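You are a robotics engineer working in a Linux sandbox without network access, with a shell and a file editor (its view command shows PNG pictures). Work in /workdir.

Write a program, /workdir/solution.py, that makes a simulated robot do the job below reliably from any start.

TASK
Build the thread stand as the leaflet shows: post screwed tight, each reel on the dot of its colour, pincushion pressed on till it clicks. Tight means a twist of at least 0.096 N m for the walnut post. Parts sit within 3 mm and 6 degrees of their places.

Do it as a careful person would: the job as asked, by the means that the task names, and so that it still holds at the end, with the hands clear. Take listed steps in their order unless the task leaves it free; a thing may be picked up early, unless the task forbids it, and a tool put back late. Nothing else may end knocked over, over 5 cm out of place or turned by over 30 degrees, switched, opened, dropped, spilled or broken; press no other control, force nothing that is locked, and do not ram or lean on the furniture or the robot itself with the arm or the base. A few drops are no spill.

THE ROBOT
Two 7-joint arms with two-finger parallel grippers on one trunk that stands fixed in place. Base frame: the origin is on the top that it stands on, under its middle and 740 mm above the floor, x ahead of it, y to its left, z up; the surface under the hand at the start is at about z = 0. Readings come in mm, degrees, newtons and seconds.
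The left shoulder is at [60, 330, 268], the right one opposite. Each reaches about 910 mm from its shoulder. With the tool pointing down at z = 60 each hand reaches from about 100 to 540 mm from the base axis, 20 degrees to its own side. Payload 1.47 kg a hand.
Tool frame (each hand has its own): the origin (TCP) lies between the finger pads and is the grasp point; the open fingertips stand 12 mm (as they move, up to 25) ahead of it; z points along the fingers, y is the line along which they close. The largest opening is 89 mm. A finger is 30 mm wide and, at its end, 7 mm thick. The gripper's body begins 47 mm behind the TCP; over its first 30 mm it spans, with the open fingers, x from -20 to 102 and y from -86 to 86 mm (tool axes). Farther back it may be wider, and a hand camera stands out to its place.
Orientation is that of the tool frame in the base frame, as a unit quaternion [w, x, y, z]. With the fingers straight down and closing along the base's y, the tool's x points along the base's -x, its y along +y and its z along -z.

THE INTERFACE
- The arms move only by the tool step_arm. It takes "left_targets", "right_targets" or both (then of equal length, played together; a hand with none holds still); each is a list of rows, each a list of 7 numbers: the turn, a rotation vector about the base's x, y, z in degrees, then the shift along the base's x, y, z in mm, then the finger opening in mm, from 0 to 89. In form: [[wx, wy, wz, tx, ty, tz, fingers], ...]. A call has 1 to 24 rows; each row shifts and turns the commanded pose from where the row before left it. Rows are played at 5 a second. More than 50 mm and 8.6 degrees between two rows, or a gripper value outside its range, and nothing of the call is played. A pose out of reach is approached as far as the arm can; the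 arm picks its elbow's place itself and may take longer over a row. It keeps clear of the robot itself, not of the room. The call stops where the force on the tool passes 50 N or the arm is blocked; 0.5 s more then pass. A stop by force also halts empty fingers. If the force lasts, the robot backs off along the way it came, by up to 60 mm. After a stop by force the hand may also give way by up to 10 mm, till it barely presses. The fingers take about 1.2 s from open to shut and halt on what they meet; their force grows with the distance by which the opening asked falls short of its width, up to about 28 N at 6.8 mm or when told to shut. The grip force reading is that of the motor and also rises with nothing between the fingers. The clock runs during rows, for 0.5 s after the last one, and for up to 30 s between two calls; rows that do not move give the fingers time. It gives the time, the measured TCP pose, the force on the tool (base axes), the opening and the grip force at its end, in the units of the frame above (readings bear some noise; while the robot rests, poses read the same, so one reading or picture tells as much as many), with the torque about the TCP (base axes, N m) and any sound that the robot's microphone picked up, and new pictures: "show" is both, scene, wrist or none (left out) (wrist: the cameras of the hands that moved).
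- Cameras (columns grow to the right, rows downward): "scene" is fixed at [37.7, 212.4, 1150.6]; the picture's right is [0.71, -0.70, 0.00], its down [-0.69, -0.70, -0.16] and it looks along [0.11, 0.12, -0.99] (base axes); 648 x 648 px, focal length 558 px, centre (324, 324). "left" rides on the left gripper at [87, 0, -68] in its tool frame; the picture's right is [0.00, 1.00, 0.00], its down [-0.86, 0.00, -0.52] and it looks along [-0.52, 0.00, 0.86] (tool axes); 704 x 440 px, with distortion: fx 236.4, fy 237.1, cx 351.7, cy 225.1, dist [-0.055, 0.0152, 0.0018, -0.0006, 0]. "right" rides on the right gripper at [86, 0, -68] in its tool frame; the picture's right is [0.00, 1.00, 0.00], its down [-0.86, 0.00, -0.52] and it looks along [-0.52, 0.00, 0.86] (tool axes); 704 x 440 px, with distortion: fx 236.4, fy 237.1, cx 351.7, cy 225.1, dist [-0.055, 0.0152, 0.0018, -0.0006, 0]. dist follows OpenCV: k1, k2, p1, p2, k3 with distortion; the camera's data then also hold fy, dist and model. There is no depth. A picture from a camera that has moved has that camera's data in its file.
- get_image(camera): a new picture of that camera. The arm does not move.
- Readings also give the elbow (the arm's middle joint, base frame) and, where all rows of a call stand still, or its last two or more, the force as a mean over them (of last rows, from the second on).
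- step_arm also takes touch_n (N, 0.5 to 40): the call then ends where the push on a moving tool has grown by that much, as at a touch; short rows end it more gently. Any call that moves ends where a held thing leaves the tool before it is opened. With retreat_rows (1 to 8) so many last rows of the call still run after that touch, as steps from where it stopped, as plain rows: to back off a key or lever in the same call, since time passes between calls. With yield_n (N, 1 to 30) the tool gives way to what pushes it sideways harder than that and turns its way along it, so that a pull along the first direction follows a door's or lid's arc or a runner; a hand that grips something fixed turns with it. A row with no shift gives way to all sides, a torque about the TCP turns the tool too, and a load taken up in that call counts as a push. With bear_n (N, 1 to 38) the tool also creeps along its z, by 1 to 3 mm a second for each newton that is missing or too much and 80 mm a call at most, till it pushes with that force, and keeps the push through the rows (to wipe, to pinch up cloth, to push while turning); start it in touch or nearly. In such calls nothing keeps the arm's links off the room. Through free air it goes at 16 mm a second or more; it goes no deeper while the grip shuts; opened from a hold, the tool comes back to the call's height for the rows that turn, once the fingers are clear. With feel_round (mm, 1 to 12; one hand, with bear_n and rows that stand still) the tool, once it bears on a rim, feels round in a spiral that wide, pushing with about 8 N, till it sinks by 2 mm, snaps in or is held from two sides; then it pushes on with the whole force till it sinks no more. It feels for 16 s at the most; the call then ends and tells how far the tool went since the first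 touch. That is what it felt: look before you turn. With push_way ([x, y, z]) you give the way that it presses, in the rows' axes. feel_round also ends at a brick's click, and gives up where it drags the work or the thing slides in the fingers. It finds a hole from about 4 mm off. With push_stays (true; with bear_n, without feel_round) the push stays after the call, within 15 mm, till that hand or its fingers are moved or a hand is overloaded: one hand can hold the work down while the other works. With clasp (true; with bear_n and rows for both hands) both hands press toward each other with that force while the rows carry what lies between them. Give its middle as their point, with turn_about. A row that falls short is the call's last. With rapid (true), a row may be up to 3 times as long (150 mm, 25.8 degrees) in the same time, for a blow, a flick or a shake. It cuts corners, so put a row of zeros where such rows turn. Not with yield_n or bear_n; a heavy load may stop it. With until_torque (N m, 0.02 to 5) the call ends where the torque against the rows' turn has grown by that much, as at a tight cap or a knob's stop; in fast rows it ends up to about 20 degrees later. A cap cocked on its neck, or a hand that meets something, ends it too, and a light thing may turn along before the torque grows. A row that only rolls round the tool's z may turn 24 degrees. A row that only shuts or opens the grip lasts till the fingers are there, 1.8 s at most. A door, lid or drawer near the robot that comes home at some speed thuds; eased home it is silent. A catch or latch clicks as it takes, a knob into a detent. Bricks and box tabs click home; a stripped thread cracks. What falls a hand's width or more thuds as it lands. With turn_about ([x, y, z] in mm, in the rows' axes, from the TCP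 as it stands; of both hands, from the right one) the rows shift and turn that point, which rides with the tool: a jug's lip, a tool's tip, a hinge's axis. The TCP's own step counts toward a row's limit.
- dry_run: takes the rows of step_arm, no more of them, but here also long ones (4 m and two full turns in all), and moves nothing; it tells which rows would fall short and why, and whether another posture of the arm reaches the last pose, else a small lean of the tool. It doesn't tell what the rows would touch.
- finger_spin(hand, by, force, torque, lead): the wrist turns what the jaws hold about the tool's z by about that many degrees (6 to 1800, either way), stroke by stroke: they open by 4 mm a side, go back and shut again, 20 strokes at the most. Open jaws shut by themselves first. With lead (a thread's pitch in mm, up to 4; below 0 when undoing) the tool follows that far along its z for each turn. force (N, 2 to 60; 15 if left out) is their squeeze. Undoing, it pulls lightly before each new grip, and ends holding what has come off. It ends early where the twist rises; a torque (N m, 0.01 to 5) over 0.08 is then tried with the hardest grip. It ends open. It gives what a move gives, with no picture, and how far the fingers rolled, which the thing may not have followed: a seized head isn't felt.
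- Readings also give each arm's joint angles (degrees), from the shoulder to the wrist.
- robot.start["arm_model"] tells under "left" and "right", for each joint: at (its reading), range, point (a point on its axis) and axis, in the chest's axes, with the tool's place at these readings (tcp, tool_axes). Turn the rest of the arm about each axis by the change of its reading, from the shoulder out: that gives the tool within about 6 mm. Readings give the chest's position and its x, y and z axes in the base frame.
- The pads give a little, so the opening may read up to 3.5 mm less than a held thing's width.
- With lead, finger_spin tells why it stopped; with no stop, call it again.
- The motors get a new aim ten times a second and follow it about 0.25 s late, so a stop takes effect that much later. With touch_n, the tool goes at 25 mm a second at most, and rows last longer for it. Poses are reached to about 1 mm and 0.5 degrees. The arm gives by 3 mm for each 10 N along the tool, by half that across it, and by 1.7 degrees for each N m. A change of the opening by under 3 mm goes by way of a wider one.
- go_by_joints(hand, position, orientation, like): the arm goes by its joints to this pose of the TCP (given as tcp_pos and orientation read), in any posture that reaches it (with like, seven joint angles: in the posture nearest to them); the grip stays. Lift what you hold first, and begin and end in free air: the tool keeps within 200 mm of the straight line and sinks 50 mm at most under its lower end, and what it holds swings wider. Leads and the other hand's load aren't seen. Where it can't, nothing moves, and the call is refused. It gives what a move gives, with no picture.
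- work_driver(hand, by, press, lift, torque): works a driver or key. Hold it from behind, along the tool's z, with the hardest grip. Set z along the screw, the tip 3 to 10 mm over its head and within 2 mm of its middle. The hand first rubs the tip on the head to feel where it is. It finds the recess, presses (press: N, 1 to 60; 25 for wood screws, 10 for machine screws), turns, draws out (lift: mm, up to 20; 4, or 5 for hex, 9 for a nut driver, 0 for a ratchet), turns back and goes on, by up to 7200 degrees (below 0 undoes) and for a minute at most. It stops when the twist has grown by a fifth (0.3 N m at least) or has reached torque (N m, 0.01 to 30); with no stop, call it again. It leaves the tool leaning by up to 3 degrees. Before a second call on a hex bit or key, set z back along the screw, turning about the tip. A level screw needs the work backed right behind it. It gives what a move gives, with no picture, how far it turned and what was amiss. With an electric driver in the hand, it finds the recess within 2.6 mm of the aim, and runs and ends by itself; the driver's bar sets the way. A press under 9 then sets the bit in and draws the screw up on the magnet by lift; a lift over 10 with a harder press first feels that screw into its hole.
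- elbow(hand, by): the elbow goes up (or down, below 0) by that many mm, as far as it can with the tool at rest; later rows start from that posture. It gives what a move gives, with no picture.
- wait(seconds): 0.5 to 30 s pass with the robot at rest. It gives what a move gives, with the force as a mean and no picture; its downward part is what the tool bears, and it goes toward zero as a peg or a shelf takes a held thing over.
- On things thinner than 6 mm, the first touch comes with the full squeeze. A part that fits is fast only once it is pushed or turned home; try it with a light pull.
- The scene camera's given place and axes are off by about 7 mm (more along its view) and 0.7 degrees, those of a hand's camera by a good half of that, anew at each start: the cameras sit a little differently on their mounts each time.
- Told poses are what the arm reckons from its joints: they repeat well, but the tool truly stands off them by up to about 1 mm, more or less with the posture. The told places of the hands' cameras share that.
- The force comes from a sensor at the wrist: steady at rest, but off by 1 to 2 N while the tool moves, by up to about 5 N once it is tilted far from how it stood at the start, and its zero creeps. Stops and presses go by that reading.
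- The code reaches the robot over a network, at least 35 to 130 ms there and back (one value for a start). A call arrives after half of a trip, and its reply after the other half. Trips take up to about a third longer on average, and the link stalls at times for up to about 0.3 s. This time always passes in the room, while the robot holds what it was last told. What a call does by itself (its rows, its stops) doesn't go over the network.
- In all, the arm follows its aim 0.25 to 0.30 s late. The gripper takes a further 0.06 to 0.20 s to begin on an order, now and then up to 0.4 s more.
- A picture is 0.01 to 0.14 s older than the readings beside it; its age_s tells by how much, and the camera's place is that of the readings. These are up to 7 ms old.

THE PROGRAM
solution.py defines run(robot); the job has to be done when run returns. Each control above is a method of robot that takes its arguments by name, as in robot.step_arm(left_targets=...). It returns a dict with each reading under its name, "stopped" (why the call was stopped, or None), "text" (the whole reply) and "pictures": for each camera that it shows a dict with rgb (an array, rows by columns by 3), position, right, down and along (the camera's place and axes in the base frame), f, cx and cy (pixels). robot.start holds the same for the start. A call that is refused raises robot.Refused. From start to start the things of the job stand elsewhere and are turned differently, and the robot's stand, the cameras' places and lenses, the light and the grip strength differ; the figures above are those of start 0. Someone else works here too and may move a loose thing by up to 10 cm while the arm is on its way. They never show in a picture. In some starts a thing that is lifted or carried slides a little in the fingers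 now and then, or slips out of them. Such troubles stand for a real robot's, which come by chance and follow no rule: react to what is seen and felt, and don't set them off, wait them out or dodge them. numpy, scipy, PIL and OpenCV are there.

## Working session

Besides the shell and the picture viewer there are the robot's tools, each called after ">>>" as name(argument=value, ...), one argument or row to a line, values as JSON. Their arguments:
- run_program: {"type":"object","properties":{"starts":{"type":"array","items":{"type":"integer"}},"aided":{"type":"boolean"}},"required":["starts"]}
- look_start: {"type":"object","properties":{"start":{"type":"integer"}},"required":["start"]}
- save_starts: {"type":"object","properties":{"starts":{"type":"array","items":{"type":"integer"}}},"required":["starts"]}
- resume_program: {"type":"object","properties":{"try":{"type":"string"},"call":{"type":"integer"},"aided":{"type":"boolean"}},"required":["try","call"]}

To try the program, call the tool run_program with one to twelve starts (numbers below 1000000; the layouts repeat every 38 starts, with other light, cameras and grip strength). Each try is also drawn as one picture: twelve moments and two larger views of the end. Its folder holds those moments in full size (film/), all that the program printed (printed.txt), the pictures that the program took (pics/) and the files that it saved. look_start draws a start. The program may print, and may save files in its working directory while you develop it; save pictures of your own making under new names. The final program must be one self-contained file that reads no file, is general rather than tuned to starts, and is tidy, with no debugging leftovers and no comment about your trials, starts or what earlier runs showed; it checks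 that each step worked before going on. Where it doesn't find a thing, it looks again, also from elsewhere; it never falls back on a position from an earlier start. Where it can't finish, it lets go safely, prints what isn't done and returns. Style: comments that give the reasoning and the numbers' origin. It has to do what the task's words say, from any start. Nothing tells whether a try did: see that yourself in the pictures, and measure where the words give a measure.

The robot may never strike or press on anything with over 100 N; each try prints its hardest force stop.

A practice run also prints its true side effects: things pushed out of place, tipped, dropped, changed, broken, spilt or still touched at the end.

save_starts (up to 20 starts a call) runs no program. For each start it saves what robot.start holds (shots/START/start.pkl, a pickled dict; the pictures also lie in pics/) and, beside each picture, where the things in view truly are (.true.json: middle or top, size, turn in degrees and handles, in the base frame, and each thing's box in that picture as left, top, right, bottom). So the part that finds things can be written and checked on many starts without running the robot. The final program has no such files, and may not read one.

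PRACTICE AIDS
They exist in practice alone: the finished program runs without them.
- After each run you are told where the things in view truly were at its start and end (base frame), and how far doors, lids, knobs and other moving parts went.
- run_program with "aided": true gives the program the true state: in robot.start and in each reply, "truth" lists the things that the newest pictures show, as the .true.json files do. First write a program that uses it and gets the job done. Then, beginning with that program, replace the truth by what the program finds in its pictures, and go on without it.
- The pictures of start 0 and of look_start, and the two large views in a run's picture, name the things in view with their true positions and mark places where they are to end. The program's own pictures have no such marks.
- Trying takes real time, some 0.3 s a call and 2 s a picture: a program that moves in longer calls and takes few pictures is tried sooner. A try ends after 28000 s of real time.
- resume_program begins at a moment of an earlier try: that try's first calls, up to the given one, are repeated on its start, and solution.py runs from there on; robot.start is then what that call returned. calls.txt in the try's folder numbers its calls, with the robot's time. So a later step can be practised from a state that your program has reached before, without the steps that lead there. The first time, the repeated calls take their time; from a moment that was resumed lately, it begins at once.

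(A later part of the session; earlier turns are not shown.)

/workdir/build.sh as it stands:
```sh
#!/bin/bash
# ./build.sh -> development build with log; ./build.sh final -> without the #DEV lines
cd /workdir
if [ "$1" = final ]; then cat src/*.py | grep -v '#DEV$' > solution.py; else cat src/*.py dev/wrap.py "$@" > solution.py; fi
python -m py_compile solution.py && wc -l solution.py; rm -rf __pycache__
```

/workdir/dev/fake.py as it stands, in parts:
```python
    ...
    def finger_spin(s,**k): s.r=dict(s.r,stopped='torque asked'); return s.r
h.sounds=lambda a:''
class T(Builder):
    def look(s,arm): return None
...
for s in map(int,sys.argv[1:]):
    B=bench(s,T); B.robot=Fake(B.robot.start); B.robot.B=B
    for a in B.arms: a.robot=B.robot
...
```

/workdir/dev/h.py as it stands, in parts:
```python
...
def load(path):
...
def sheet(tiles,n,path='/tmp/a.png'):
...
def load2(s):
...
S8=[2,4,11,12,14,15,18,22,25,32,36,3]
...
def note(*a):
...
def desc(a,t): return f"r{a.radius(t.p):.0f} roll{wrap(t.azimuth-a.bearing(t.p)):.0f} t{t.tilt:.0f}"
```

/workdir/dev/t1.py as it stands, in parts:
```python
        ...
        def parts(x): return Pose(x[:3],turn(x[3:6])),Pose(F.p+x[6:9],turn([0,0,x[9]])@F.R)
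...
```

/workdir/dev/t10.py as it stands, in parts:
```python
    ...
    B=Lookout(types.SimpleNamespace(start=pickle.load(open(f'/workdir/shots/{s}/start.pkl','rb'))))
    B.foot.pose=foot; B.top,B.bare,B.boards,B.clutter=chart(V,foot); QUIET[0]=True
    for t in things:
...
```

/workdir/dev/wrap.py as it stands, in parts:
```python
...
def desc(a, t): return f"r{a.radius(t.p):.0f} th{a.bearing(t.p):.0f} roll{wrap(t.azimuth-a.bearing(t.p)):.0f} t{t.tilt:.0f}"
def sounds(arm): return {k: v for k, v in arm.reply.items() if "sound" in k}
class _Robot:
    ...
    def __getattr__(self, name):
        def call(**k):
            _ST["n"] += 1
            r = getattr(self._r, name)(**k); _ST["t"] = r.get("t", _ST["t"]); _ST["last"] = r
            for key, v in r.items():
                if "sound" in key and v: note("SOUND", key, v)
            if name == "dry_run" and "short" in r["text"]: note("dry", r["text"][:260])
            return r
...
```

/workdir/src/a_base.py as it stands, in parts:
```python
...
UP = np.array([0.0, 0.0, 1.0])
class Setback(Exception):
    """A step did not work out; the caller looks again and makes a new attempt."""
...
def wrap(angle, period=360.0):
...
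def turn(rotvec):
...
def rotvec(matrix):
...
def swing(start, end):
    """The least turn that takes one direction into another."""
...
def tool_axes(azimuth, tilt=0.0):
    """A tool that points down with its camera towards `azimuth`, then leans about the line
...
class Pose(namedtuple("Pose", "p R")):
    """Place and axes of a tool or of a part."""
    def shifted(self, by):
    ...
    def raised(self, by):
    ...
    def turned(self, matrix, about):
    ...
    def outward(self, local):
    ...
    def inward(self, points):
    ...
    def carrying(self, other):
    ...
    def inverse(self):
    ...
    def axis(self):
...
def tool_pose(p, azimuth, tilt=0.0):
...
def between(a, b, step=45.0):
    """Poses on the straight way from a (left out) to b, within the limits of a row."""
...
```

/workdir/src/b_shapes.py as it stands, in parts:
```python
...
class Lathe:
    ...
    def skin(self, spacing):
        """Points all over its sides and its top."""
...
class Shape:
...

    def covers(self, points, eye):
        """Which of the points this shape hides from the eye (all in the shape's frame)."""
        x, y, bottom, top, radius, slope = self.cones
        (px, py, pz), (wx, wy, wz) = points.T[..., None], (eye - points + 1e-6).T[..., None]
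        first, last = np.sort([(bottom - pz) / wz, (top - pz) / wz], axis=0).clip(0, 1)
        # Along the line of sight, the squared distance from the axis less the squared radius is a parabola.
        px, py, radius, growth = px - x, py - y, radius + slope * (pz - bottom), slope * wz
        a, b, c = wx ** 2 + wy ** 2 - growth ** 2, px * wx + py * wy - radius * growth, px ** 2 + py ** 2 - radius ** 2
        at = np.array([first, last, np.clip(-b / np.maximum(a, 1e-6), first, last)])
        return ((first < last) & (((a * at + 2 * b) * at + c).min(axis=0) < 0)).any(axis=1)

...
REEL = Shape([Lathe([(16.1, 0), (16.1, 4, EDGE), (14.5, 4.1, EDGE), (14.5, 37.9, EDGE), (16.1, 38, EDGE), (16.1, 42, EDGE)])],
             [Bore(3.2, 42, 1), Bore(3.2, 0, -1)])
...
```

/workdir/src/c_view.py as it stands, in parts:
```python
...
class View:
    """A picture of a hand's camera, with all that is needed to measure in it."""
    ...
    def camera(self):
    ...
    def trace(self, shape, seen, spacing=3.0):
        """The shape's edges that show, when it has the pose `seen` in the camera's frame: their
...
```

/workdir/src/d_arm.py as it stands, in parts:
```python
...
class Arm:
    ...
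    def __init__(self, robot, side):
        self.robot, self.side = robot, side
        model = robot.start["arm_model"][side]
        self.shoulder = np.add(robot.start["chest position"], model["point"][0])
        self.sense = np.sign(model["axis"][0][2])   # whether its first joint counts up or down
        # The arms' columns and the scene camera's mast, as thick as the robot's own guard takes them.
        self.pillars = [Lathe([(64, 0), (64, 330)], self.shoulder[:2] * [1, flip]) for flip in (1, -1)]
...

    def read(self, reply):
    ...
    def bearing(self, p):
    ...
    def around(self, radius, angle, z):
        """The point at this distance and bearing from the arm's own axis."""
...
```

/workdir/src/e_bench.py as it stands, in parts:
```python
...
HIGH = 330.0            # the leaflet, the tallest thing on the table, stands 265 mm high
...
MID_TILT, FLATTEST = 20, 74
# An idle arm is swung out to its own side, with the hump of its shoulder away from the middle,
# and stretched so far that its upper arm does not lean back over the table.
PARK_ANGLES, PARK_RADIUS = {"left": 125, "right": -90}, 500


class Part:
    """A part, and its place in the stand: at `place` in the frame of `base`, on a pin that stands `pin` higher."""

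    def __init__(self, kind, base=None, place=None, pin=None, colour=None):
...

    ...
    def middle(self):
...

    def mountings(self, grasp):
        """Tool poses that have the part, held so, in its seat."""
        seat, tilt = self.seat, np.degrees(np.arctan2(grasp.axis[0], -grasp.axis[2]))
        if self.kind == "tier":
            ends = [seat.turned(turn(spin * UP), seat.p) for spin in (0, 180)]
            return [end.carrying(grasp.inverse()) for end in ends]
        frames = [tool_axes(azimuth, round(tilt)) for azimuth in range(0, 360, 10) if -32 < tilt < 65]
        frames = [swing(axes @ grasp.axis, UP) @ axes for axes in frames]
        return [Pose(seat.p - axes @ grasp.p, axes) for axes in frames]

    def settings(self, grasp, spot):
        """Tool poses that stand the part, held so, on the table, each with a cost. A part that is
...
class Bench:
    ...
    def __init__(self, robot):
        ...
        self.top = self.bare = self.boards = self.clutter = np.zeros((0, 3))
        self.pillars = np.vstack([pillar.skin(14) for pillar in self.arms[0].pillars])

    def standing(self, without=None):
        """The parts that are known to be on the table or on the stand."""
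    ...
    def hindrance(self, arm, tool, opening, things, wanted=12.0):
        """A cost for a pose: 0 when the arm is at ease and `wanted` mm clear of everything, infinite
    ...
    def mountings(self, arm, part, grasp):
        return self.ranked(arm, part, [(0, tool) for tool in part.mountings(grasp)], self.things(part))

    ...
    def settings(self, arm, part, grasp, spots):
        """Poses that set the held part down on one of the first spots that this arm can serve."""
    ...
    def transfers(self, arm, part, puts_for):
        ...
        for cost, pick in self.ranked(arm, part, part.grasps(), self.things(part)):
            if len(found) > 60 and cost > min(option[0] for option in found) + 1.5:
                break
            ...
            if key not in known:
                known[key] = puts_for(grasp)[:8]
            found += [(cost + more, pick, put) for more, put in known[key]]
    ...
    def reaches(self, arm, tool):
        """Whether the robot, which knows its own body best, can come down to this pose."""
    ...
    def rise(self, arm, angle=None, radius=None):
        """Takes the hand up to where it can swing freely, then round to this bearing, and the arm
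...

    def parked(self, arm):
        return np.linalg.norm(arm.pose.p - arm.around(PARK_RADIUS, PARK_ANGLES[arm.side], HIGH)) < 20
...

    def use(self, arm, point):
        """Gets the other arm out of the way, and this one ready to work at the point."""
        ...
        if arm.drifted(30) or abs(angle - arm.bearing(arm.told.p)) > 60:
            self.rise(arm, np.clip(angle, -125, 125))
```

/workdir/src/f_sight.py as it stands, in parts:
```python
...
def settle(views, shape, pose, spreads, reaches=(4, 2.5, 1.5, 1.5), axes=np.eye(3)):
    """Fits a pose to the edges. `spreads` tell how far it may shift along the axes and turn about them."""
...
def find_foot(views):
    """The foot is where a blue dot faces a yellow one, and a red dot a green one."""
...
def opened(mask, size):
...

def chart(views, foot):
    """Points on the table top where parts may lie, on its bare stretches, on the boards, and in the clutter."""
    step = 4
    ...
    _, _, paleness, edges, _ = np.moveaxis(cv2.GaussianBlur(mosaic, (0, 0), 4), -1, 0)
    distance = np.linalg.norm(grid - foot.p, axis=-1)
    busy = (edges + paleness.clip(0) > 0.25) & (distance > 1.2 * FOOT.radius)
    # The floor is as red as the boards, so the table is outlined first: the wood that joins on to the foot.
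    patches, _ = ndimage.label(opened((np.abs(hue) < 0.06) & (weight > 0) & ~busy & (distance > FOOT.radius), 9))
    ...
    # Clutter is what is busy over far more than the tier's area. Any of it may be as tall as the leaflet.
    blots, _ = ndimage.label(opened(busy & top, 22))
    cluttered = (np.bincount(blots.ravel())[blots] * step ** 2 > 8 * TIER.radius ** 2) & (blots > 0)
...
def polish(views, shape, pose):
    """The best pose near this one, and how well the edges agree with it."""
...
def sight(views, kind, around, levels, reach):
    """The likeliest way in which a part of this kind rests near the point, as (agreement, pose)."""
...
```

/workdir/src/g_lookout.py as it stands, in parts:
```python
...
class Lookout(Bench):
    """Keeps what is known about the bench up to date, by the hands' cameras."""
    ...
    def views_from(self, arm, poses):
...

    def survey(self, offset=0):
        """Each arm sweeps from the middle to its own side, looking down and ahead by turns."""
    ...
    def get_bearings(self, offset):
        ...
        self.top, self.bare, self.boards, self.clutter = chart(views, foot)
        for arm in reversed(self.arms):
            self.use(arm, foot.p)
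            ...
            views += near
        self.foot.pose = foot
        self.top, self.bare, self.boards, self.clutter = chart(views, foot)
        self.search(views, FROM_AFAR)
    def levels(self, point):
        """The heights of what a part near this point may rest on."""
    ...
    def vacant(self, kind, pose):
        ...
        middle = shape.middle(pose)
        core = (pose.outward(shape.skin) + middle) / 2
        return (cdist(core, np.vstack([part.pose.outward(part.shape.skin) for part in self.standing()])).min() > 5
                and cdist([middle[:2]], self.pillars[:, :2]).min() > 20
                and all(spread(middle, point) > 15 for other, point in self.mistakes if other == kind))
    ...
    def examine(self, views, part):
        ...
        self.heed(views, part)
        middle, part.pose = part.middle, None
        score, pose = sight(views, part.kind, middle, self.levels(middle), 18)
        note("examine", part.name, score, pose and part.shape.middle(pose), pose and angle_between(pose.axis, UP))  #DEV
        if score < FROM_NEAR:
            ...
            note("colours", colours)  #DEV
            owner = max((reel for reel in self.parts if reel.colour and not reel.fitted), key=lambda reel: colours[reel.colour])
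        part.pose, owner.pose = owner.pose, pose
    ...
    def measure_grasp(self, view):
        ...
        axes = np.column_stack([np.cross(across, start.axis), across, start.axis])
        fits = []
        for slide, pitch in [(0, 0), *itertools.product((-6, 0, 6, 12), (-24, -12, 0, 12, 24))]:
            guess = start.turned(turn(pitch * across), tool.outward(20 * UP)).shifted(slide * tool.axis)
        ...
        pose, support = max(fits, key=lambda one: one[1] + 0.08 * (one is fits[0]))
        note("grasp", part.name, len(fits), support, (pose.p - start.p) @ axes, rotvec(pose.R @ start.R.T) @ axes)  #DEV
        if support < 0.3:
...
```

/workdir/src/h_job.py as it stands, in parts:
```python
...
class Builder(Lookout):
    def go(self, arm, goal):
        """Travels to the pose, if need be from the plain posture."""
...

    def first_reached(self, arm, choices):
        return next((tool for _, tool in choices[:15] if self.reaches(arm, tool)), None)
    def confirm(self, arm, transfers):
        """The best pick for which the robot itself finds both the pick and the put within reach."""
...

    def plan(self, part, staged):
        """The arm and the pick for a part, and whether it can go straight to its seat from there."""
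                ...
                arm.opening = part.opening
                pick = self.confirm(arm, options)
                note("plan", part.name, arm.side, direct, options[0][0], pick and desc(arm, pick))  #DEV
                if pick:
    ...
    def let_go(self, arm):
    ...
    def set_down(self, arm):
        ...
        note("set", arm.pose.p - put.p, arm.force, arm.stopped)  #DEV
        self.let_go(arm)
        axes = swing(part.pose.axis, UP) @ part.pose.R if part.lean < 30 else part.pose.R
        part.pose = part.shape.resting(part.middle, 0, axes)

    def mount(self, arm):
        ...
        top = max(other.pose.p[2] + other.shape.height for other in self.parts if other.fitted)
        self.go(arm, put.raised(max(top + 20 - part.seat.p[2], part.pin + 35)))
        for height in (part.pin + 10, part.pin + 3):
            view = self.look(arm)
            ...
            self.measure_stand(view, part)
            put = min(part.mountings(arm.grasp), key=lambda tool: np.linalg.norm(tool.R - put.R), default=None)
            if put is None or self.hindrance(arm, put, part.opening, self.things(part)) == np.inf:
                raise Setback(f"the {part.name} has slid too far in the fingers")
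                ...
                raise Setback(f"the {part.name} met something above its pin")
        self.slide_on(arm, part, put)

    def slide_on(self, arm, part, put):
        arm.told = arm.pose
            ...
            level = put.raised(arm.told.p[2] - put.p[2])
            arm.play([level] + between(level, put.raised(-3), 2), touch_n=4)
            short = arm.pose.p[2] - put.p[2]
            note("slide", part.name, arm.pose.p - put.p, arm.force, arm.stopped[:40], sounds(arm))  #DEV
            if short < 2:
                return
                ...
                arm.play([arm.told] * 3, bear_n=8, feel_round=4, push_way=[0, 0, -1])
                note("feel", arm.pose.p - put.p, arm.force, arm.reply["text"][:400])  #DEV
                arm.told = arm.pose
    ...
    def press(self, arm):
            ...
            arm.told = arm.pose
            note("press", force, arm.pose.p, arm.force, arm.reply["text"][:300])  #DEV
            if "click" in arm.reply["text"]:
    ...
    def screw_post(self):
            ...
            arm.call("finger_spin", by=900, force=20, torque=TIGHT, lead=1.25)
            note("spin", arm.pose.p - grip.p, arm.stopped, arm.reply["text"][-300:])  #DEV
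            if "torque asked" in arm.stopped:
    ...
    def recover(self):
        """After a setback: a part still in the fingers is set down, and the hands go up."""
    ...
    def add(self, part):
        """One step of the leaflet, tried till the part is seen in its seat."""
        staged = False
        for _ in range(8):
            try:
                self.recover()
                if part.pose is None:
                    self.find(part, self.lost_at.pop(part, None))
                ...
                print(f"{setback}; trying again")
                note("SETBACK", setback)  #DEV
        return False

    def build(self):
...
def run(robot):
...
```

```bash
cd /workdir && grep -v -e ' reach ' -e ' dry ' -e found -e neighbour runs/009_start14/log.txt | cut -c1-260 | head -90
```

```text
90s #80 v17 cal right 4 0.88 [254.5 -197.5 0.0] [-3.5 -1.1 -1.8] [0.2 0.1 -0.3]
128s #100 v20 cal left 3 0.86 [254.7 -197.7 0.0] [3.6 -2.9 5.2] [-0.0 -0.0 0.0]
172s #109 v20 plan post right True 0.33 r283 th-60 roll60 t-0
176s #112 v21 examine post 0.73 [200.8 -574.9 63.4] 0.00
178s #114 v22 examine post 0.72 [200.7 -574.7 63.8] 0.00
183s #116 v22 grip post 22.80 [-0.3 -0.1 -0.5] [0.2 -0.7 -0.1]
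185s #118 v22 mount post r236 th34 roll-34 t-0
189s #121 v23 grasp post 1 0.73 [0.7 -0.1 1.4] [0.0 -0.7 0.1]
189s #121 v23 stand foot 0.84 [-0.7 0.4 -0.2] [-0.0 0.1 0.2]
190s #123 v24 grasp post 1 0.65 [-0.7 -0.1 0.5] [0.1 -0.2 0.0]
190s #123 v24 stand foot 0.87 [0.1 -0.2 -0.1] [-0.1 0.0 -0.1]
192s #124 v24 aim [-0.4 0.1 8.8] [0.0 0.0 -0.2]
194s #125 v24 slide post [0.3 -0.2 1.5] [0.8 0.7 -3.2] stopped in row 7 (right hand): the force 
197s #128 v25 stand foot 0.86 [-1.3 -0.1 -0.3] [-0.1 0.3 0.0]
197s #128 v25 sits post 0.69 [0.6 0.2 1.3] [-0.0 0.0 90.3]
205s #137 v26 stand foot 0.87 [0.2 -0.4 -0.0] [-0.1 0.0 0.1]
262s #140 v26 spin [0.7 -0.0 -2.5]  , -0.08, -0.01] | right_gripper_width: 34.3 | right_grasp_force: 0.1 | right_joint angles: [-4.1, -52.3, 44.2, 169.8, 40.3, 59.5, 149.3] | right_elbow: [-146.1, -278.9, 476.9] | chest position: [-0.1, -0.1, 268.0] | chest ax
308s #141 v26 spin [0.5 -0.4 -4.3] the twist at the wrist rose to the torque asked for  0.1 | right_joint angles: [6.2, -46.7, 33.4, 171.2, 30.4, 53.4, 102.9] | right_elbow: [-124.7, -321.0, 501.0] | chest position: [-0.1, -0.1, 268.0] | chest axes: [[1.0, 0.0
322s #151 v26 plan green reel right True 0.59 r532 th73 roll-73 t-10
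326s #154 v27 examine green reel 0.83 [214.9 178.3 29.1] 0.00
326s #154 v27 colours red=-0.21 blue=0.01 green=0.20 yellow=-0.03
328s #156 v28 examine green reel 0.81 [215.3 178.3 29.8] 0.00
328s #156 v28 colours red=-0.29 blue=0.05 green=0.28 yellow=-0.07
332s #158 v28 grip green reel 32.00 [-0.3 -0.4 0.0] [0.7 0.2 0.3]
334s #160 v28 mount green reel r248 th23 roll-83 t-10
338s #163 v29 grasp green reel 1 0.79 [0.1 -0.0 -0.3] [0.0 0.0 -0.0]
338s #163 v29 stand foot 0.90 [-0.1 0.1 -0.8] [-0.1 -0.0 -0.1]
340s #165 v30 grasp green reel 1 0.81 [0.1 0.6 -0.2] [0.1 0.0 0.0]
340s #165 v30 stand foot 0.88 [-0.3 0.4 -0.2] [-0.1 -0.1 0.1]
342s #166 v30 aim [-0.7 -0.1 51.6] [-0.2 0.4 0.0]
349s #168 v30 slide green reel [-0.5 0.1 0.6] [-0.5 0.0 0.9] stopped in row 5 (right hand): the force 
352s #171 v31 stand foot 0.91 [0.1 -0.4 -0.5] [-0.2 -0.1 -0.1]
352s #171 v31 sits green reel 0.87 [0.0 0.2 0.4] [0.0 0.0 31.7]
354s #174 v31 plan blue reel right True 0.59 r594 th61 roll-61 t-10
360s #177 v32 examine blue reel 0.78 [346.6 187.8 20.7] 0.00
360s #177 v32 colours red=-0.17 blue=0.40 green=0.20 yellow=-0.39
362s #179 v33 examine blue reel 0.75 [347.1 187.6 21.7] 0.00
362s #179 v33 colours red=-0.24 blue=0.51 green=0.27 yellow=-0.51
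366s #181 v33 grip blue reel 31.60 [-0.6 -0.3 0.3] [0.5 0.5 0.4]
368s #183 v33 mount blue reel r284 th36 roll-26 t-10
371s #186 v34 grasp blue reel 1 0.67 [-0.2 -0.6 0.6] [0.0 0.0 -0.0]
371s #186 v34 stand foot 0.85 [0.0 -1.1 -0.2] [-0.1 -0.0 0.0]
373s #188 v35 grasp blue reel 1 0.71 [0.0 0.1 0.1] [-0.1 0.0 0.0]
373s #188 v35 stand foot 0.86 [-0.1 0.2 0.1] [-0.0 -0.1 0.1]
374s #189 v35 aim [-0.2 0.4 51.3] [0.0 0.0 -0.1]
382s #191 v35 slide blue reel [0.2 -0.3 0.9] [-0.9 -0.1 0.5] stopped in row 5 (right hand): the force 
385s #194 v36 stand foot 0.87 [0.3 -0.0 -0.4] [0.0 -0.2 -0.1]
385s #194 v36 sits blue reel 0.82 [0.3 -0.2 0.6] [0.0 0.0 99.6]
386s #197 v36 plan red reel right True 0.94 r387 th43 roll-43 t-10
392s #200 v37 examine red reel 0.73 [338.1 -63.8 21.0] 0.00
392s #200 v37 colours red=0.62 blue=-0.38 green=-0.62 yellow=0.42
394s #202 v38 examine red reel 0.71 [338.7 -63.9 22.2] 0.00
394s #202 v38 colours red=0.70 blue=-0.41 green=-0.71 yellow=0.46
398s #204 v38 grip red reel 31.60 [-0.4 -0.2 0.1] [-0.1 0.1 0.0]
399s #206 v38 mount red reel r231 th47 roll53 t-10
403s #209 v39 grasp red reel 1 0.69 [-0.4 -0.3 -0.6] [0.0 0.2 0.2]
403s #209 v39 stand foot 0.84 [0.7 -0.4 -0.4] [-0.0 -0.0 0.0]
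405s #211 v40 grasp red reel 1 0.69 [0.1 -0.3 0.1] [0.1 -0.0 0.0]
405s #211 v40 stand foot 0.81 [0.1 0.1 0.2] [0.1 0.1 0.0]
406s #212 v40 aim [-0.5 -0.3 51.1] [-0.0 -0.2 -0.0]
414s #214 v40 slide red reel [0.1 -0.4 0.8] [-0.6 -0.2 0.0] stopped in row 5 (right hand): the force 
417s #217 v41 stand foot 0.85 [0.2 0.0 -0.4] [0.1 0.1 -0.1]
417s #217 v41 sits red reel 0.81 [0.2 -0.0 0.5] [-0.0 -0.0 -167.6]
446s #269 v41 plan yellow reel left True 0.59 None
459s #276 v41 plan yellow reel left False 0.24 r482 th-55 roll55 t0
463s #279 v42 examine yellow reel 0.00 None None
463s #279 v42 SETBACK the yellow reel is not where it was seen
606s #386 v61 plan yellow reel left True 2.17 None
614s #393 v61 plan yellow reel left False 2.01 r145 th-94 roll34 t-28
618s #396 v62 examine yellow reel 0.72 [47.6 193.0 18.6] 0.00
618s #396 v62 colours red=0.29 blue=-0.58 green=-0.33 yellow=0.58
620s #398 v63 examine yellow reel 0.67 [49.4 189.4 21.8] 0.00
620s #398 v63 colours red=0.27 blue=-0.56 green=-0.32 yellow=0.56
624s #400 v63 grip yellow reel 32.00 [0.1 -0.1 0.8] [0.2 -0.8 0.1]
625s #402 v63 set down yellow reel r310 th-27 roll27 t-28 [336.7 190.0 43.3]
628s #405 v64 grasp yellow reel 1 0.56 [-1.1 -0.3 0.2] [0.1 -0.1 0.0]
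632s #407 v64 set [0.5 -0.3 1.2] [0.4 -0.1 1.0] stopped in row 10 (left hand): the force on the tool changed by as much as was asked; the commanded pose now lies on the row's line, as far along as the tool got
645s #455 v64 plan yellow reel left True 0.59 None
673s #467 v64 plan yellow reel right True 3.89 r583 th63 roll-63 t40
677s #470 v65 examine yellow reel 0.87 [330.3 190.5 20.7] 0.00
677s #470 v65 colours red=0.00 blue=0.00 green=0.00 yellow=0.00
679s #472 v66 examine yellow reel 0.87 [330.3 190.4 20.7] 0.00
679s #472 v66 colours red=0.00 blue=0.00 green=0.00 yellow=0.00
683s #474 v66 grip yellow reel 32.00 [-0.6 0.5 -0.2] [0.2 0.4 0.8]
684s #476 v66 mount yellow reel r186 th29 roll81 t40
689s #479 v67 grasp yellow reel 1 0.88 [-2.3 -0.1 1.2] [0.0 1.6 -0.0]
689s #479 v67 stand foot 0.79 [-0.1 0.8 -0.1] [-0.0 0.0 0.2]
691s #481 v68 grasp yellow reel 1 0.67 [-4.3 -0.6 1.6] [-0.1 6.3 2.1]
691s #481 v68 stand foot 0.88 [-0.0 -0.3 0.2] [0.1 -0.1 -0.1]
691s #481 v68 SETBACK the yellow reel has slid too far in the fingers
```

```bash
cd /workdir && cat >> dev/h.py <<'E'
def rec(run):
    """recorded views of a run and a Builder in the state of view k"""
    D=pickle.load(open(f'/workdir/runs/{run}/rec.pkl','rb')); s=int(run.split('start')[1])%38
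    st=pickle.load(open(f'/workdir/shots/{s}/start.pkl','rb')); B=Builder(types.SimpleNamespace(start=st)); B.top,B.bare,B.boards,B.clutter=[q.astype(float) for q in D['chart']]
    for a,l in zip(B.arms,D['lens']): a.lens=Pose(*l)
    def at(k,state=True):
        v=D['views'][k]; a=B.arms[v['side']=='right']; a.pose=a.told=Pose(v['p'],v['R']); a.width=v['w']
        if state:
            for b in B.arms: b.load=None
            for p,(q,f) in zip(B.parts,v['parts']): p.pose=q and Pose(*q); p.fitted=f
            if v['load']: a.load=B.parts[v['load']]; a.grasp=Pose(*v['grasp'])
        w=View(dict(v['pic'],rgb=cv2.imdecode(v['pic']['rgb'],-1)),a); w.rec=v; return w
    return B,at,D
def overlay(view,items,scale=1):
    im=cv2.resize(view.rgb,None,fx=scale,fy=scale,interpolation=cv2.INTER_CUBIC)
    for shape,pose in items:
        _,px,n=view.trace(shape,view.camera.inverse().carrying(pose),4.0)
        for q in (px+.5)*scale-.5: cv2.circle(im,(int(q[0]*16),int(q[1]*16)),14,(0,255,255),-1,cv2.LINE_AA,4)
    return im
E
cd dev && python - <<'E'
from h import *
B,at,D=rec('009_start22')
last=None
for k,v in enumerate(D['views']):
    t=[t for t in v['truth'] or [] if 'leaflet' in t['name']]
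    print(k,v['side'],v['t'],v['n'],v['p'].round(),v['joints'].round(),t and t[0]['centre'])
    if k>30: break
c=B.clutter; print(c.min(0),c.max(0),len(c))
E
grep -A8 '^417s #217 v41 sits' ../runs/009_start14/log.txt | cut -c1-330; grep ' dry ' ../runs/009_start14/log.txt | sed -e 's/^[^ ]* [^ ]* [^ ]* //' -e 's/[0-9.-]\+/N/g' | cut -c1-250 | sort | uniq -c | sort -rn | head -5
```

```text
0 left 15.8 13 [158. -37. 330.] [ 30. -25.  36. 119.  14.  82. -14.] []
1 left 18.0 16 [400.  -9. 331.] [ 19. -28.  24. 141.  25.  26. -19.] [373.0, 308.0, 133.0]
2 left 20.2 19 [427. 232. 331.] [ -2. -20.  14. 120.   5.  80.  -5.] [373.0, 308.0, 133.0]
3 left 22.3 22 [524. 455. 330.] [-16. -25.   1. 142.   2.  23.  -1.] [373.0, 308.0, 133.0]
4 left 24.4 25 [328. 598. 330.] [-32. -20. -11. 120.  -4.  80.   3.] [373.0, 308.0, 133.0]
5 left 26.5 28 [184. 793. 330.] [-54. -27. -20. 141. -21.  25.  15.] []
6 left 28.5 31 [-38. 697. 331.] [-65. -24. -33. 119. -13.  81.  12.] []
7 right 45.7 44 [158.  36. 330.] [ 16. -31.  46. 119.  22.  84. -20.] [369.0, 335.0, 137.0]
8 right 47.8 47 [399.   9. 330.] [  8. -30.  35. 140.  37.  29. -27.] [369.0, 335.0, 137.0]
9 right 49.9 50 [ 427. -232.  331.] [-19. -22.  27. 119.  10.  81. -10.] []
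10 right 51.9 53 [ 524. -453.  330.] [-29. -26.  14. 141.  13.  25. -10.] []
11 right 54.1 56 [ 328. -598.  331.] [-48. -19.   3. 120.   1.  80.  -1.] []
12 right 56.2 59 [ 184. -793.  330.] [-67. -26.  -8. 142.  -8.  24.   6.] []
13 right 58.4 62 [ -39. -697.  330.] [-81. -21. -20. 120.  -7.  80.   7.] []
14 right 73.2 70 [482. -43. 261.] [ 31.   7.   3. 103.  -1.  70. 110.] [369.0, 335.0, 137.0]
15 right 75.9 73 [482. -44. 165.] [ 28.  11.   6. 114.  -2.  55.  56.] [370.0, 335.0, 137.0]
16 right 78.6 76 [482. -44. 261.] [ 25.   7.  10. 104.  -1.  70.   1.] [370.0, 335.0, 137.0]
17 right 81.3 79 [482. -43. 166.] [ 22.  12.  12. 114.  -3.  55. -53.] [370.0, 335.0, 137.0]
18 right 84.0 82 [482. -44. 260.] [  19.    7.   16.  104.   -2.   70. -109.] [370.0, 335.0, 137.0]
19 left 111.2 96 [489. -44. 260.] [ -9.  36.  69.  86. -33.  81. -89.] [376.0, 329.0, 133.0]
20 left 114.1 99 [488. -44. 165.] [ -4.  34.  55.  97. -30.  65. -36.] [376.0, 329.0, 133.0]
21 left 116.7 102 [488. -44. 260.] [  3.  25.  49.  87. -19.  76.  12.] [376.0, 329.0, 133.0]
22 left 119.4 105 [489. -44. 166.] [  9.  27.  38.  98. -18.  62.  67.] [376.0, 329.0, 133.0]
23 left 122.1 108 [489. -44. 260.] [ 17.  21.  30.  88. -10.  75. 117.] [376.0, 329.0, 133.0]
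24 right 177.8 124 [ 826. -108.  169.] [ -1.  50.  24.  73. -39.  23.  25.] []
25 right 180.3 126 [ 866. -102.  138.] [  3.  64.  24.  55. -37.  27.  19.] []
26 right 189.7 133 [480. -42. 169.] [ 25.  -0.  13. 137. -69.  26.  98.] [376.0, 329.0, 133.0]
27 right 191.2 135 [479. -43. 126.] [ 26.   6.  12. 136. -82.  25. 111.] [376.0, 329.0, 133.0]
28 right 198.0 140 [441. -42. 198.] [ 28.  -9.  15. 142. -59.  28.  92.] [376.0, 329.0, 133.0]
29 right 200.5 144 [488. -42. 174.] [ 33.  12.   1. 111.  -0.  57.   0.] [376.0, 329.0, 133.0]
30 right 321.6 156 [355.  22. 144.] [ 30.   3.  17. 130.  12.  46.  98.] [376.0, 329.0, 133.0]
31 right 331.9 162 [358.  41. 145.] [ 31.  15.  22. 112.  -5.  64.   9.] [376.0, 329.0, 133.0]
[138. 182.  20.] [978. 422. 265.] 1904
417s #217 v41 sits red reel 0.81 [0.2 -0.0 0.5] [-0.0 -0.0 -167.6]
446s #230 v41 reach True r483 th-54 roll54 t-10
446s #231 v41 dry left hand would fall short: row 7, 8, 9, 10, 11, 12, 13 (row 7: the arm would meet the other arm; short by 32.0 mm and 0.0 degrees; no clear posture reaches the last pose from here; it does with the tool turned by [-12.0, -8.0, -2.0] degrees about the base axe
446s #231 v41 reach False r586 th-74 roll-26 t-10
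446s #232 v41 reach True r483 th-54 roll69 t-10
446s #233 v41 reach True r482 th-54 roll84 t-10
446s #234 v41 reach True r482 th-54 roll99 t-10
446s #235 v41 reach True r481 th-55 roll-110 t-10
446s #236 v41 reach True r482 th-55 roll-95 t-10
     12 dry left hand would fall short: row N, N, N, N, N, N, N (row N: the arm would meet the other arm; short by N mm and N degrees; no clear posture reaches the last pose from here; it does with the tool turned by [N, N, N] degrees about the base axe
      7 dry left hand would fall short: row N, N, N, N, N, N, N, N (row N: the arm would meet the other arm; short by N mm and N degrees; another posture of the arm reaches the last pose)
      6 dry left hand would fall short: row N, N, N, N, N, N (row N: the arm would meet the other arm; short by N mm and N degrees; another posture of the arm reaches the last pose)
      3 dry right hand would fall short: row N, N, N, N, N, N, N, N, N, N (row N: joint N at its end (N is at the shoulder); short by N mm and N degrees; another posture of the arm reaches the last pose)
      2 dry left hand would fall short: row N, N, N, N, N, N, N, N, N (row N: the arm would meet the other arm; short by N mm and N degrees; no clear posture reaches the last pose from here; it does with the tool turned by [N, N, N] degrees about the base ax
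```

```bash
cd /workdir/dev && python - <<'E'
from h import *
B,at,D=rec('009_start14'); tiles=[]
for k in (42,66,67,68):
    v=at(k); a=v.arm; print(k,v.rec['n'],v.tool.p.round(),desc(a,v.tool),[(t['name'][-4:],t['centre'],t.get('tilt')) for t in v.rec['truth'] if 'reel' in t['name']])
    items=[(REEL,v.tool.carrying(a.grasp))] if a.load else [(p.shape,p.pose) for p in B.parts if p.pose and p.colour=='yellow']
    tiles.append(overlay(v,items)[:,100:600])
sheet(tiles,2)
E
grep found ../runs/009_start14/log.txt | cut -c1-100
```

```text
42 279 [338. -64. 145.] r483 roll55 t0 [('reel', [221.0, -164.0, 37.0], 0), ('reel', [49.0, 189.0, 21.0], 0), ('reel', [287.0, -232.0, 37.0], 0), ('reel', [288.0, -165.0, 37.0], 0)]
66 472 [322. 191.  67.] r583 roll-63 t40 [('reel', [221.0, -164.0, 37.0], 0), ('reel', [331.0, 190.0, 21.0], 0), ('reel', [287.0, -232.0, 37.0], 0), ('reel', [288.0, -165.0, 37.0], 0)]
67 479 [ 221. -240.  196.] r185 roll81 t40 [('reel', [221.0, -164.0, 37.0], 0), ('reel', [218.0, -231.0, 175.0], 0), ('reel', [287.0, -232.0, 37.0], 0), ('reel', [288.0, -165.0, 37.0], 0)]
68 481 [ 223. -240.  117.] r186 roll81 t38 [('reel', [221.0, -164.0, 37.0], 0), ('reel', [220.0, -232.0, 96.0], 2), ('reel', [287.0, -232.0, 37.0], 0), ('reel', [288.0, -165.0, 37.0], 0)]
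128s #100 v20 found tier 0.85 [230.2 -371.0 20.2] 0.00
128s #100 v20 found pincushion 0.84 [88.4 -636.8 19.7] 0.00
128s #100 v20 found post 0.64 [200.3 -575.5 65.3] 0.00
128s #100 v20 found red reel 1.13 [338.9 -63.5 20.9] 0.00
128s #100 v20 found yellow reel 1.11 [338.6 -63.4 20.8] 0.00
128s #100 v20 found blue reel 1.08 [347.8 188.1 21.3] 0.00
128s #100 v20 found green reel 1.06 [215.6 179.7 28.8] 3.60
128s #100 v20 found thimble 0.62 [158.0 182.8 12.0] 0.00
128s #100 v20 found thimble 0.61 [106.6 186.1 11.7] 0.00
577s #369 v61 found yellow reel 0.91 [47.7 189.9 20.1] 0.00
```

View /tmp/a.png

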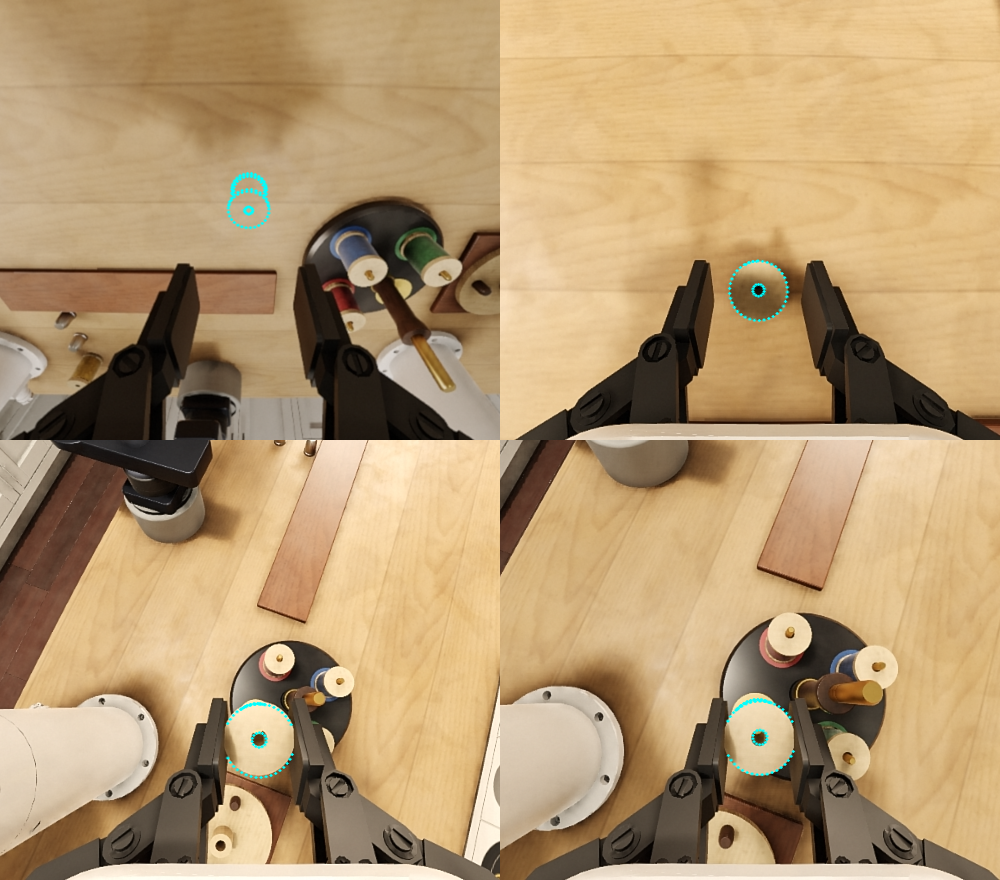

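```bash
cd /workdir && cat > dev/ed.py <<'E'
def ed(path,*pairs):
    p='/workdir/src/'+path; s=open(p).read()
    for old,new in zip(pairs[::2],pairs[1::2]):
        if isinstance(old,tuple):
            i=s.index(old[0]); j=s.index(old[1],i) if old[1] else len(s); s=s[:i]+new+s[j:]
        else:
            assert s.count(old)==1,(s.count(old),old); s=s.replace(old,new)
    open(p,'w').write(s)
E
cd dev && python - <<'E'
from ed import ed
ed('b_shapes.py','''    def covers(self, points, eye):''','''    def contains(self, points):
        x, y, bottom, top, radius, slope = self.cones
        px, py, pz = points.T[..., None]
        return ((pz > bottom) & (pz < top) & (np.hypot(px - x, py - y) < radius + slope * (pz - bottom))).any(axis=1)

    def covers(self, points, eye):''')
ed('f_sight.py',
'def chart(views, foot):\n    """Points on the table top where parts may lie, on its bare stretches, on the boards, and in the clutter."""',
'def chart(views, anchor):\n    """Points on the table top where parts may lie, on its bare stretches, on the boards, and in the\n    clutter. The anchor is the place of something round that is known to stand on the table."""',
'distance = np.linalg.norm(grid - foot.p, axis=-1)','distance = np.linalg.norm(grid - anchor, axis=-1)',
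'the wood that joins on to the foot','the wood that joins on to the anchor')
ed('e_bench.py',
('# An idle arm is swung out','Transfer = ') if False else ('# An idle arm is swung out','\n\nclass Part:'),
'''# An idle arm is swung out to its own side, with the hump of its shoulder away from the middle,
# and stretched so far that its upper arm does not lean back over the table. Till the clutter is
# charted, it stays near straight ahead, where the hump keeps behind and between the columns.
PARK_ANGLES, FIRST_PARK_ANGLE, PARK_RADIUS = {"left": 125, "right": 90}, 15, 500
# Let go this far above its seat, a reel still has 19 mm of its peg to guide it down, and the hand
# stays above the post.
EARLY = 30.0
''',
('    def mountings(self, grasp):','    def settings(self, grasp, spot):'),
'''    def mountings(self, grasp):
        """Tool poses that have the part, held so, in its seat or above it on its pin, each with a cost."""
        seat, tilt = self.seat, np.degrees(np.arctan2(grasp.axis[0], -grasp.axis[2]))
        if self.kind == "tier":
            return [(0, seat.turned(turn(spin * UP), seat.p).carrying(grasp.inverse())) for spin in (0, 180)]
        frames = [tool_axes(azimuth, round(tilt)) for azimuth in range(0, 360, 10) if -32 < tilt < 65]
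        frames = [swing(axes @ grasp.axis, UP) @ axes for axes in frames]
        seated = [(0, Pose(seat.p - axes @ grasp.p, axes)) for axes in frames]
        return seated + [(1.2, tool.raised(EARLY)) for _, tool in seated if self.kind == "reel"]

''',
'[(0, tool) for tool in part.mountings(grasp)], self.things(part))','part.mountings(grasp), self.things(part))',
'known[key] = puts_for(grasp)[:8]','known[key] = puts_for(grasp)',
'if len(found) > 60 and cost > min(option[0] for option in found) + 1.5:','if len(found) > 200 and cost > min(option[0] for option in found) + 2:',
'''        self.pillars = np.vstack([pillar.skin(14) for pillar in self.arms[0].pillars])
''','''        self.pillars = np.vstack([pillar.skin(14) for pillar in self.arms[0].pillars])
        self.swings = dict.fromkeys(self.arms, FIRST_PARK_ANGLE)    # how far out each arm may swing
''',
('    def parked(self, arm):','    def use(self'),
'''    def widen_swings(self):
        """The hump stands out by 130 mm to an arm's right, and is 50 mm in radius."""
        for arm in self.arms:
            for angle in range(FIRST_PARK_ANGLE, PARK_ANGLES[arm.side] + 1, 5):
                if cdist([arm.around(130, arm.outward * angle - 90, 240)], self.clutter).min(initial=99) < 65:
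                    break
                self.swings[arm] = angle

    def parked(self, arm):
        return np.linalg.norm(arm.pose.p - arm.around(PARK_RADIUS, arm.outward * self.swings[arm], HIGH)) < 20

    def park(self, arm):
        if not self.parked(arm):
            self.rise(arm, arm.outward * self.swings[arm], PARK_RADIUS)

''',
'self.rise(arm, np.clip(angle, -125, 125))','self.rise(arm, arm.outward * np.clip(arm.outward * angle, -110, self.swings[arm]))')
ed('d_arm.py','''        self.sense = np.sign''','''        self.outward = np.sign(self.shoulder[1])    # the sense in which it swings to its own side
        self.sense = np.sign''')
ed('g_lookout.py',
('    def survey(self, offset=0):','        for arm in reversed(self.arms):'),
'''    def survey(self, offset, least=-75):
        """Each arm sweeps from the middle to its own side, looking down and ahead by turns."""
        views = []
        for arm in self.arms:
            stops = zip(np.arange(-75, 106, 30) + offset, itertools.cycle([(380, 0), (480, 40)]))
            poses = [tool_pose(arm.around(radius, arm.outward * angle, HIGH), arm.outward * angle, tilt)
                     for angle, (radius, tilt) in stops if least <= angle - offset <= self.swings[arm]]
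            if poses:
                self.use(arm, poses[0].p)
                views += self.views_from(arm, poses)
        return views

    def get_bearings(self, offset):
        """Finds the foot, the true mounting of the cameras, the table and the parts."""
        for arm in self.arms:
            self.rise(arm)
        views, reached = self.survey(offset), min(self.swings.values())
        foot = find_foot(views)
        self.top, self.bare, self.boards, self.clutter = chart(views, foot.p if foot else np.zeros(3))
        self.widen_swings()
        note("swings", *self.swings.values(), foot and foot.p)  #DEV
        views += self.survey(offset, reached + 1)
        foot = find_foot(views)
        if foot is None:
            raise Setback("the foot is not to be seen")
''',
'''        self.foot.pose = foot
        self.top, self.bare, self.boards, self.clutter = chart(views, foot)''','''        self.foot.pose = foot
        self.top, self.bare, self.boards, self.clutter = chart(views, foot.p)''',
('        core = (pose.outward','                and cdist([middle[:2]]'),
'''        core = 0.6 * pose.outward(shape.skin) + 0.4 * middle
        return (not any(part.shape.contains(part.pose.inward(core)).any() for part in self.standing())
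''',
('        middle, part.pose = part.middle, None','        note("examine"'),
'''        middle, (score, pose), part.pose = part.middle, polish(views, part.shape, part.pose), None
        # One view can hardly tell a part on a board from a bigger one beyond it, so the pose
        # known so far stands unless another is clearly better.
        score, pose = max((score + 0.07, pose), sight(views, part.kind, middle, self.levels(middle), 18), key=lambda one: one[0])
''',
'''key=lambda reel: colours[reel.colour])''','''
                        key=lambda reel: colours[reel.colour] + 0.05 * (reel is part))''',
('        fits = []\n','        note("grasp"'),
'''        fits = [settle([view], part.shape, start, [1.5, 0.5, 1, 0.1, 0.05, 5], axes=axes)]
        guesses = [(0, 0)] if fits[0][1] > 0.55 else itertools.product((-6, 0, 6, 12), (-24, -12, 0, 12, 24))
        for slide, pitch in guesses:
            guess = start.turned(turn(pitch * across), tool.outward(20 * UP)).shifted(slide * tool.axis)
            fits.append(settle([view], part.shape, guess, [2, 0.5, 2, 0.3, 2, 5], (6, 4, 2.5, 1.5, 1.5), axes))
        # The part stood straight when it was gripped. Seen end on, a swing hardly shows and edges
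        # behind it may feign one, so a swing is only believed if it fits clearly better.
        pose, support = max(fits, key=lambda one: one[1] + 0.1 * (one is fits[0]))
        note("grasps", fits[0][1], fits[1][1], rotvec(fits[1][0].R @ start.R.T) @ axes)  #DEV
''')
ed('h_job.py',
('    def first_reached(','    def plan(self'),
'''    def tester(self, arm):
        """A test for poses that asks the robot itself, but not twice about nearly the same pose."""
        verdicts = []

        def reached(tool):
            for other, verdict in verdicts:
                if np.abs(other.R - tool.R).max() < (0.02 if verdict else 0.15) and np.abs(other.p - tool.p).max() < 8:
                    return verdict
            if len(verdicts) < 50:
                verdicts.append((tool, self.reaches(arm, tool)))
                note("reach", verdicts[-1][1], desc(arm, tool))  #DEV
                return verdicts[-1][1]
            return False
        return reached

    def first_reached(self, arm, choices):
        return next(filter(self.tester(arm), (tool for _, tool in choices)), None)

''',
'''                pick = self.confirm(arm, options)
''','''                reached = self.tester(arm)
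                pick = next((pick for _, pick, put in options if reached(put) and reached(pick)), None)
''',
'''        self.go(arm, put.raised(max(top + 20 - part.seat.p[2], part.pin + 35)))
''','''        early = put.carrying(arm.grasp).p[2] - part.seat.p[2]
        put = put.raised(-early)
        self.go(arm, put.raised(max(top + 20 - part.seat.p[2], part.pin + 35)))
''',
'''            put = min(part.mountings(arm.grasp), key=lambda tool: np.linalg.norm(tool.R - put.R), default=None)
            if put is None or self.hindrance(arm, put, part.opening, self.things(part)) == np.inf:''',
'''            _, put = min(part.mountings(arm.grasp), key=lambda one: one[0] + np.abs(one[1].R - put.R).max(), default=(0, None))
            if put is None or self.hindrance(arm, put.raised(early), part.opening, self.things(part)) == np.inf:''',
'self.slide_on(arm, part, put)\n','self.slide_on(arm, part, put, early)\n',
'def slide_on(self, arm, part, put):','def slide_on(self, arm, part, put, early):',
'between(level, put.raised(-3), 2), touch_n=4)','between(level, put.raised(early if early > 1 else -3), 2), touch_n=4)',
'            if short < 2:','            if short < early + 2:',
'''        staged = False
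        for _ in range(8):
            try:
                self.recover()
''','''        staged = troubled = False
        for _ in range(8):
            try:
                if troubled:
                    self.recover()
                troubled = False
''',
'''                note("SETBACK", setback)  #DEV
''','''                note("SETBACK", setback)  #DEV
                troubled = True
''',
'''                self.let_go(arm)
                view = self.look(arm)
''','''                self.let_go(arm)
                part.pose = Pose(part.seat.p, part.pose.R)
                view = self.look(arm)
''',
'arm.reply["text"][:400])','tail(arm))','arm.reply["text"][:300])','tail(arm))','arm.reply["text"][-300:])','tail(arm))')
E
cd .. && python - <<'E'
p='dev/wrap.py'; s=open(p).read()
s=s.replace("def sounds(arm)","def tail(arm): return ' | '.join(l for l in arm.reply['text'].split('\\n') if not re.match('left_|right_|chest|t:',l))[:330]\ndef sounds(arm)")
s=s.replace('note("dry", r["text"][:260])','note("dry", re.sub(r"(, \\d+)+", "", r["text"])[:170])')
s=s.replace('''            if name == "dry_run"''','''            if "left the tool" in (r.get("stopped") or ""): note("LOST", r["stopped"])
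            if name == "dry_run"''')
open(p,'w').write(s)
p='dev/fake.py'; s=open(p).read()
s=s.replace("h.sounds=lambda a:''","h.sounds=h.tail=lambda a:''").replace("B.robot.B=B","B.robot.B=B; B.widen_swings()")
open(p,'w').write(s)
E
sed -i 's/chart(V,foot)/chart(V,foot.p)/' dev/t9.py dev/t10.py
cd dev; (python fake.py 14 2>&1 | tail -22 > /tmp/p1.txt & python t9.py 22 > /tmp/p2.txt 2>&1; wait); cat /tmp/p1.txt /tmp/p2.txt; python - <<'E'
from h import *
for s in S8:
    V,arms,things,foot=load2(s)
    for a in arms.values(): a.lens=Pose(np.zeros(3),np.eye(3))
    V=[v for v in V if v.tag=='survey' and np.sign(v.arm.shoulder[1])*bearing(v.tool.p-v.arm.shoulder)<20]
    B=Lookout(types.SimpleNamespace(start=pickle.load(open(f'/workdir/shots/{s}/start.pkl','rb'))))
    f=find_foot(V); B.clutter=chart(V,f.p if f else np.zeros(3))[3]; B.widen_swings(); t=[t for t in things if 'leaflet' in t['name']][0]
    print(s,len(V),f and (f.p-foot.p).round(),list(B.swings.values()),len(B.clutter)//8,B.clutter.min(0,initial=999)[:2],t['centre'][:2])
E
```

```text
14 294 []
plan post right True 0.33 r283 roll60 t0
mount post r236 roll-34 t0
plan green reel right True 0.59 r388 roll1 t-10
mount green reel r249 roll-83 t-10
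plan blue reel right True 1.13 r518 roll134 t-10
mount blue reel r285 roll-26 t-10
plan red reel right True 0.59 r532 roll-73 t-10
mount red reel r234 roll54 t-10
plan yellow reel left True 0.59 r324 roll26 t-10
mount yellow reel r586 roll-26 t-10
plan tier left True 0.77 r718 roll-14 t10
mount tier r560 roll-21 t10
plan thimble right True 1.64 r518 roll-114 t-10
mount thimble r214 roll-94 t-10
plan thimble right False 2.89 r523 roll-80 t10
set down thimble r498 roll-49 t10 [67.7 168.1 33.7]
plan thimble right True 0.93 r500 roll-44 t0
mount thimble r261 roll28 t0
plan pincushion right True 0.29 r307 roll85 t0
mount pincushion r236 roll-34 t0
22 61s post gree=0.31 blue=0.12 red =0.72 yell=0.51 tier thim thim pinc
2 8 [-6. 12.  0.] [125, 90] 230 [330. 182.] [586.0, 305.0]
4 8 [ 0.  1. -0.] [125, 90] 266 [282. 158.] [553.0, 309.0]
11 8 [-9. -0. -0.] [125, 90] 384 [  90. -322.] [564.0, 137.0]
12 8 [-4.  4. -0.] [125, 90] 241 [ 474. -274.] [608.0, 223.0]
14 8 [-3. -3. -0.] [125, 90] 287 [ 162. -682.] [605.0, -252.0]
15 8 [-2.  3. -0.] [125, 90] 236 [282. 110.] [551.0, 262.0]
18 8 [-3.  4.  0.] [125, 90] 234 [ 474. -274.] [605.0, 240.0]
22 8 [-7.  1. -0.] [25, 90] 229 [138. 182.] [373.0, 308.0]
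25 8 [ 2.  2. -0.] [125, 90] 318 [ 114. -730.] [554.0, -224.0]
32 8 [-1. -1. -0.] [125, 90] 240 [ 426. -322.] [559.0, 144.0]
36 8 [-6. -0. -0.] [125, 90] 252 [282. 110.] [550.0, 257.0]
3 8 [ 0. -1. -0.] [125, 90] 319 [  66. -274.] [617.0, 284.0]
```

```bash
cd /workdir/dev && python - <<'E'
from ed import ed
ed('f_sight.py','''    blots, _ = ndimage.label(opened(busy & top, 22))''','''    # From afar, the robot's own white arms would be taken for clutter.
    blots, _ = ndimage.label(opened(busy & top & (weight > 0.4), 22))''')
E
python - <<'E'
from h import *
for s in S8:
    V,arms,things,foot=load2(s); full=chart(V,foot.p)[3]
    for a in arms.values(): a.lens=Pose(np.zeros(3),np.eye(3))
    V=[v for v in V if v.tag=='survey' and np.sign(v.arm.shoulder[1])*bearing(v.tool.p-v.arm.shoulder)<20]
    B=Lookout(types.SimpleNamespace(start=pickle.load(open(f'/workdir/shots/{s}/start.pkl','rb'))))
    B.clutter=chart(V,foot.p)[3]; B.widen_swings(); t=[t for t in things if 'leaflet' in t['name']][0]
    print(s,list(B.swings.values()),len(B.clutter)//8,B.clutter.min(0,initial=999)[:2],'full',len(full)//8,full.min(0)[:2],full.max(0)[:2],t['centre'][:2])
E
cd .. && ./build.sh
```

```text
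2 [125, 90] 253 [330. 182.] full 256 [354. 182.] [978. 422.] [586.0, 305.0]
4 [125, 90] 266 [282. 158.] full 249 [306. 182.] [978. 398.] [553.0, 309.0]
11 [125, 90] 246 [ 426. -322.] full 258 [ 426. -346.] [666. 398.] [564.0, 137.0]
12 [125, 90] 241 [ 474. -274.] full 249 [ 474. -298.] [714. 446.] [608.0, 223.0]
14 [125, 90] 287 [ 162. -682.] full 250 [ 474. -682.] [714. -34.] [605.0, -252.0]
15 [125, 90] 236 [282. 110.] full 232 [306. 110.] [978. 350.] [551.0, 262.0]
18 [125, 90] 234 [ 474. -274.] full 248 [ 474. -298.] [714. 470.] [605.0, 240.0]
22 [25, 90] 229 [138. 182.] full 230 [138. 182.] [978. 422.] [373.0, 308.0]
25 [125, 90] 253 [ 426. -730.] full 261 [ 426. -754.] [666. -10.] [554.0, -224.0]
32 [125, 90] 241 [ 426. -322.] full 248 [ 426. -322.] [666. 398.] [559.0, 144.0]
36 [125, 90] 252 [282. 110.] full 254 [282. 110.] [978. 350.] [550.0, 257.0]
3 [125, 90] 241 [ 474. -274.] full 248 [ 474. -298.] [714. 518.] [617.0, 284.0]
1656 solution.py
```

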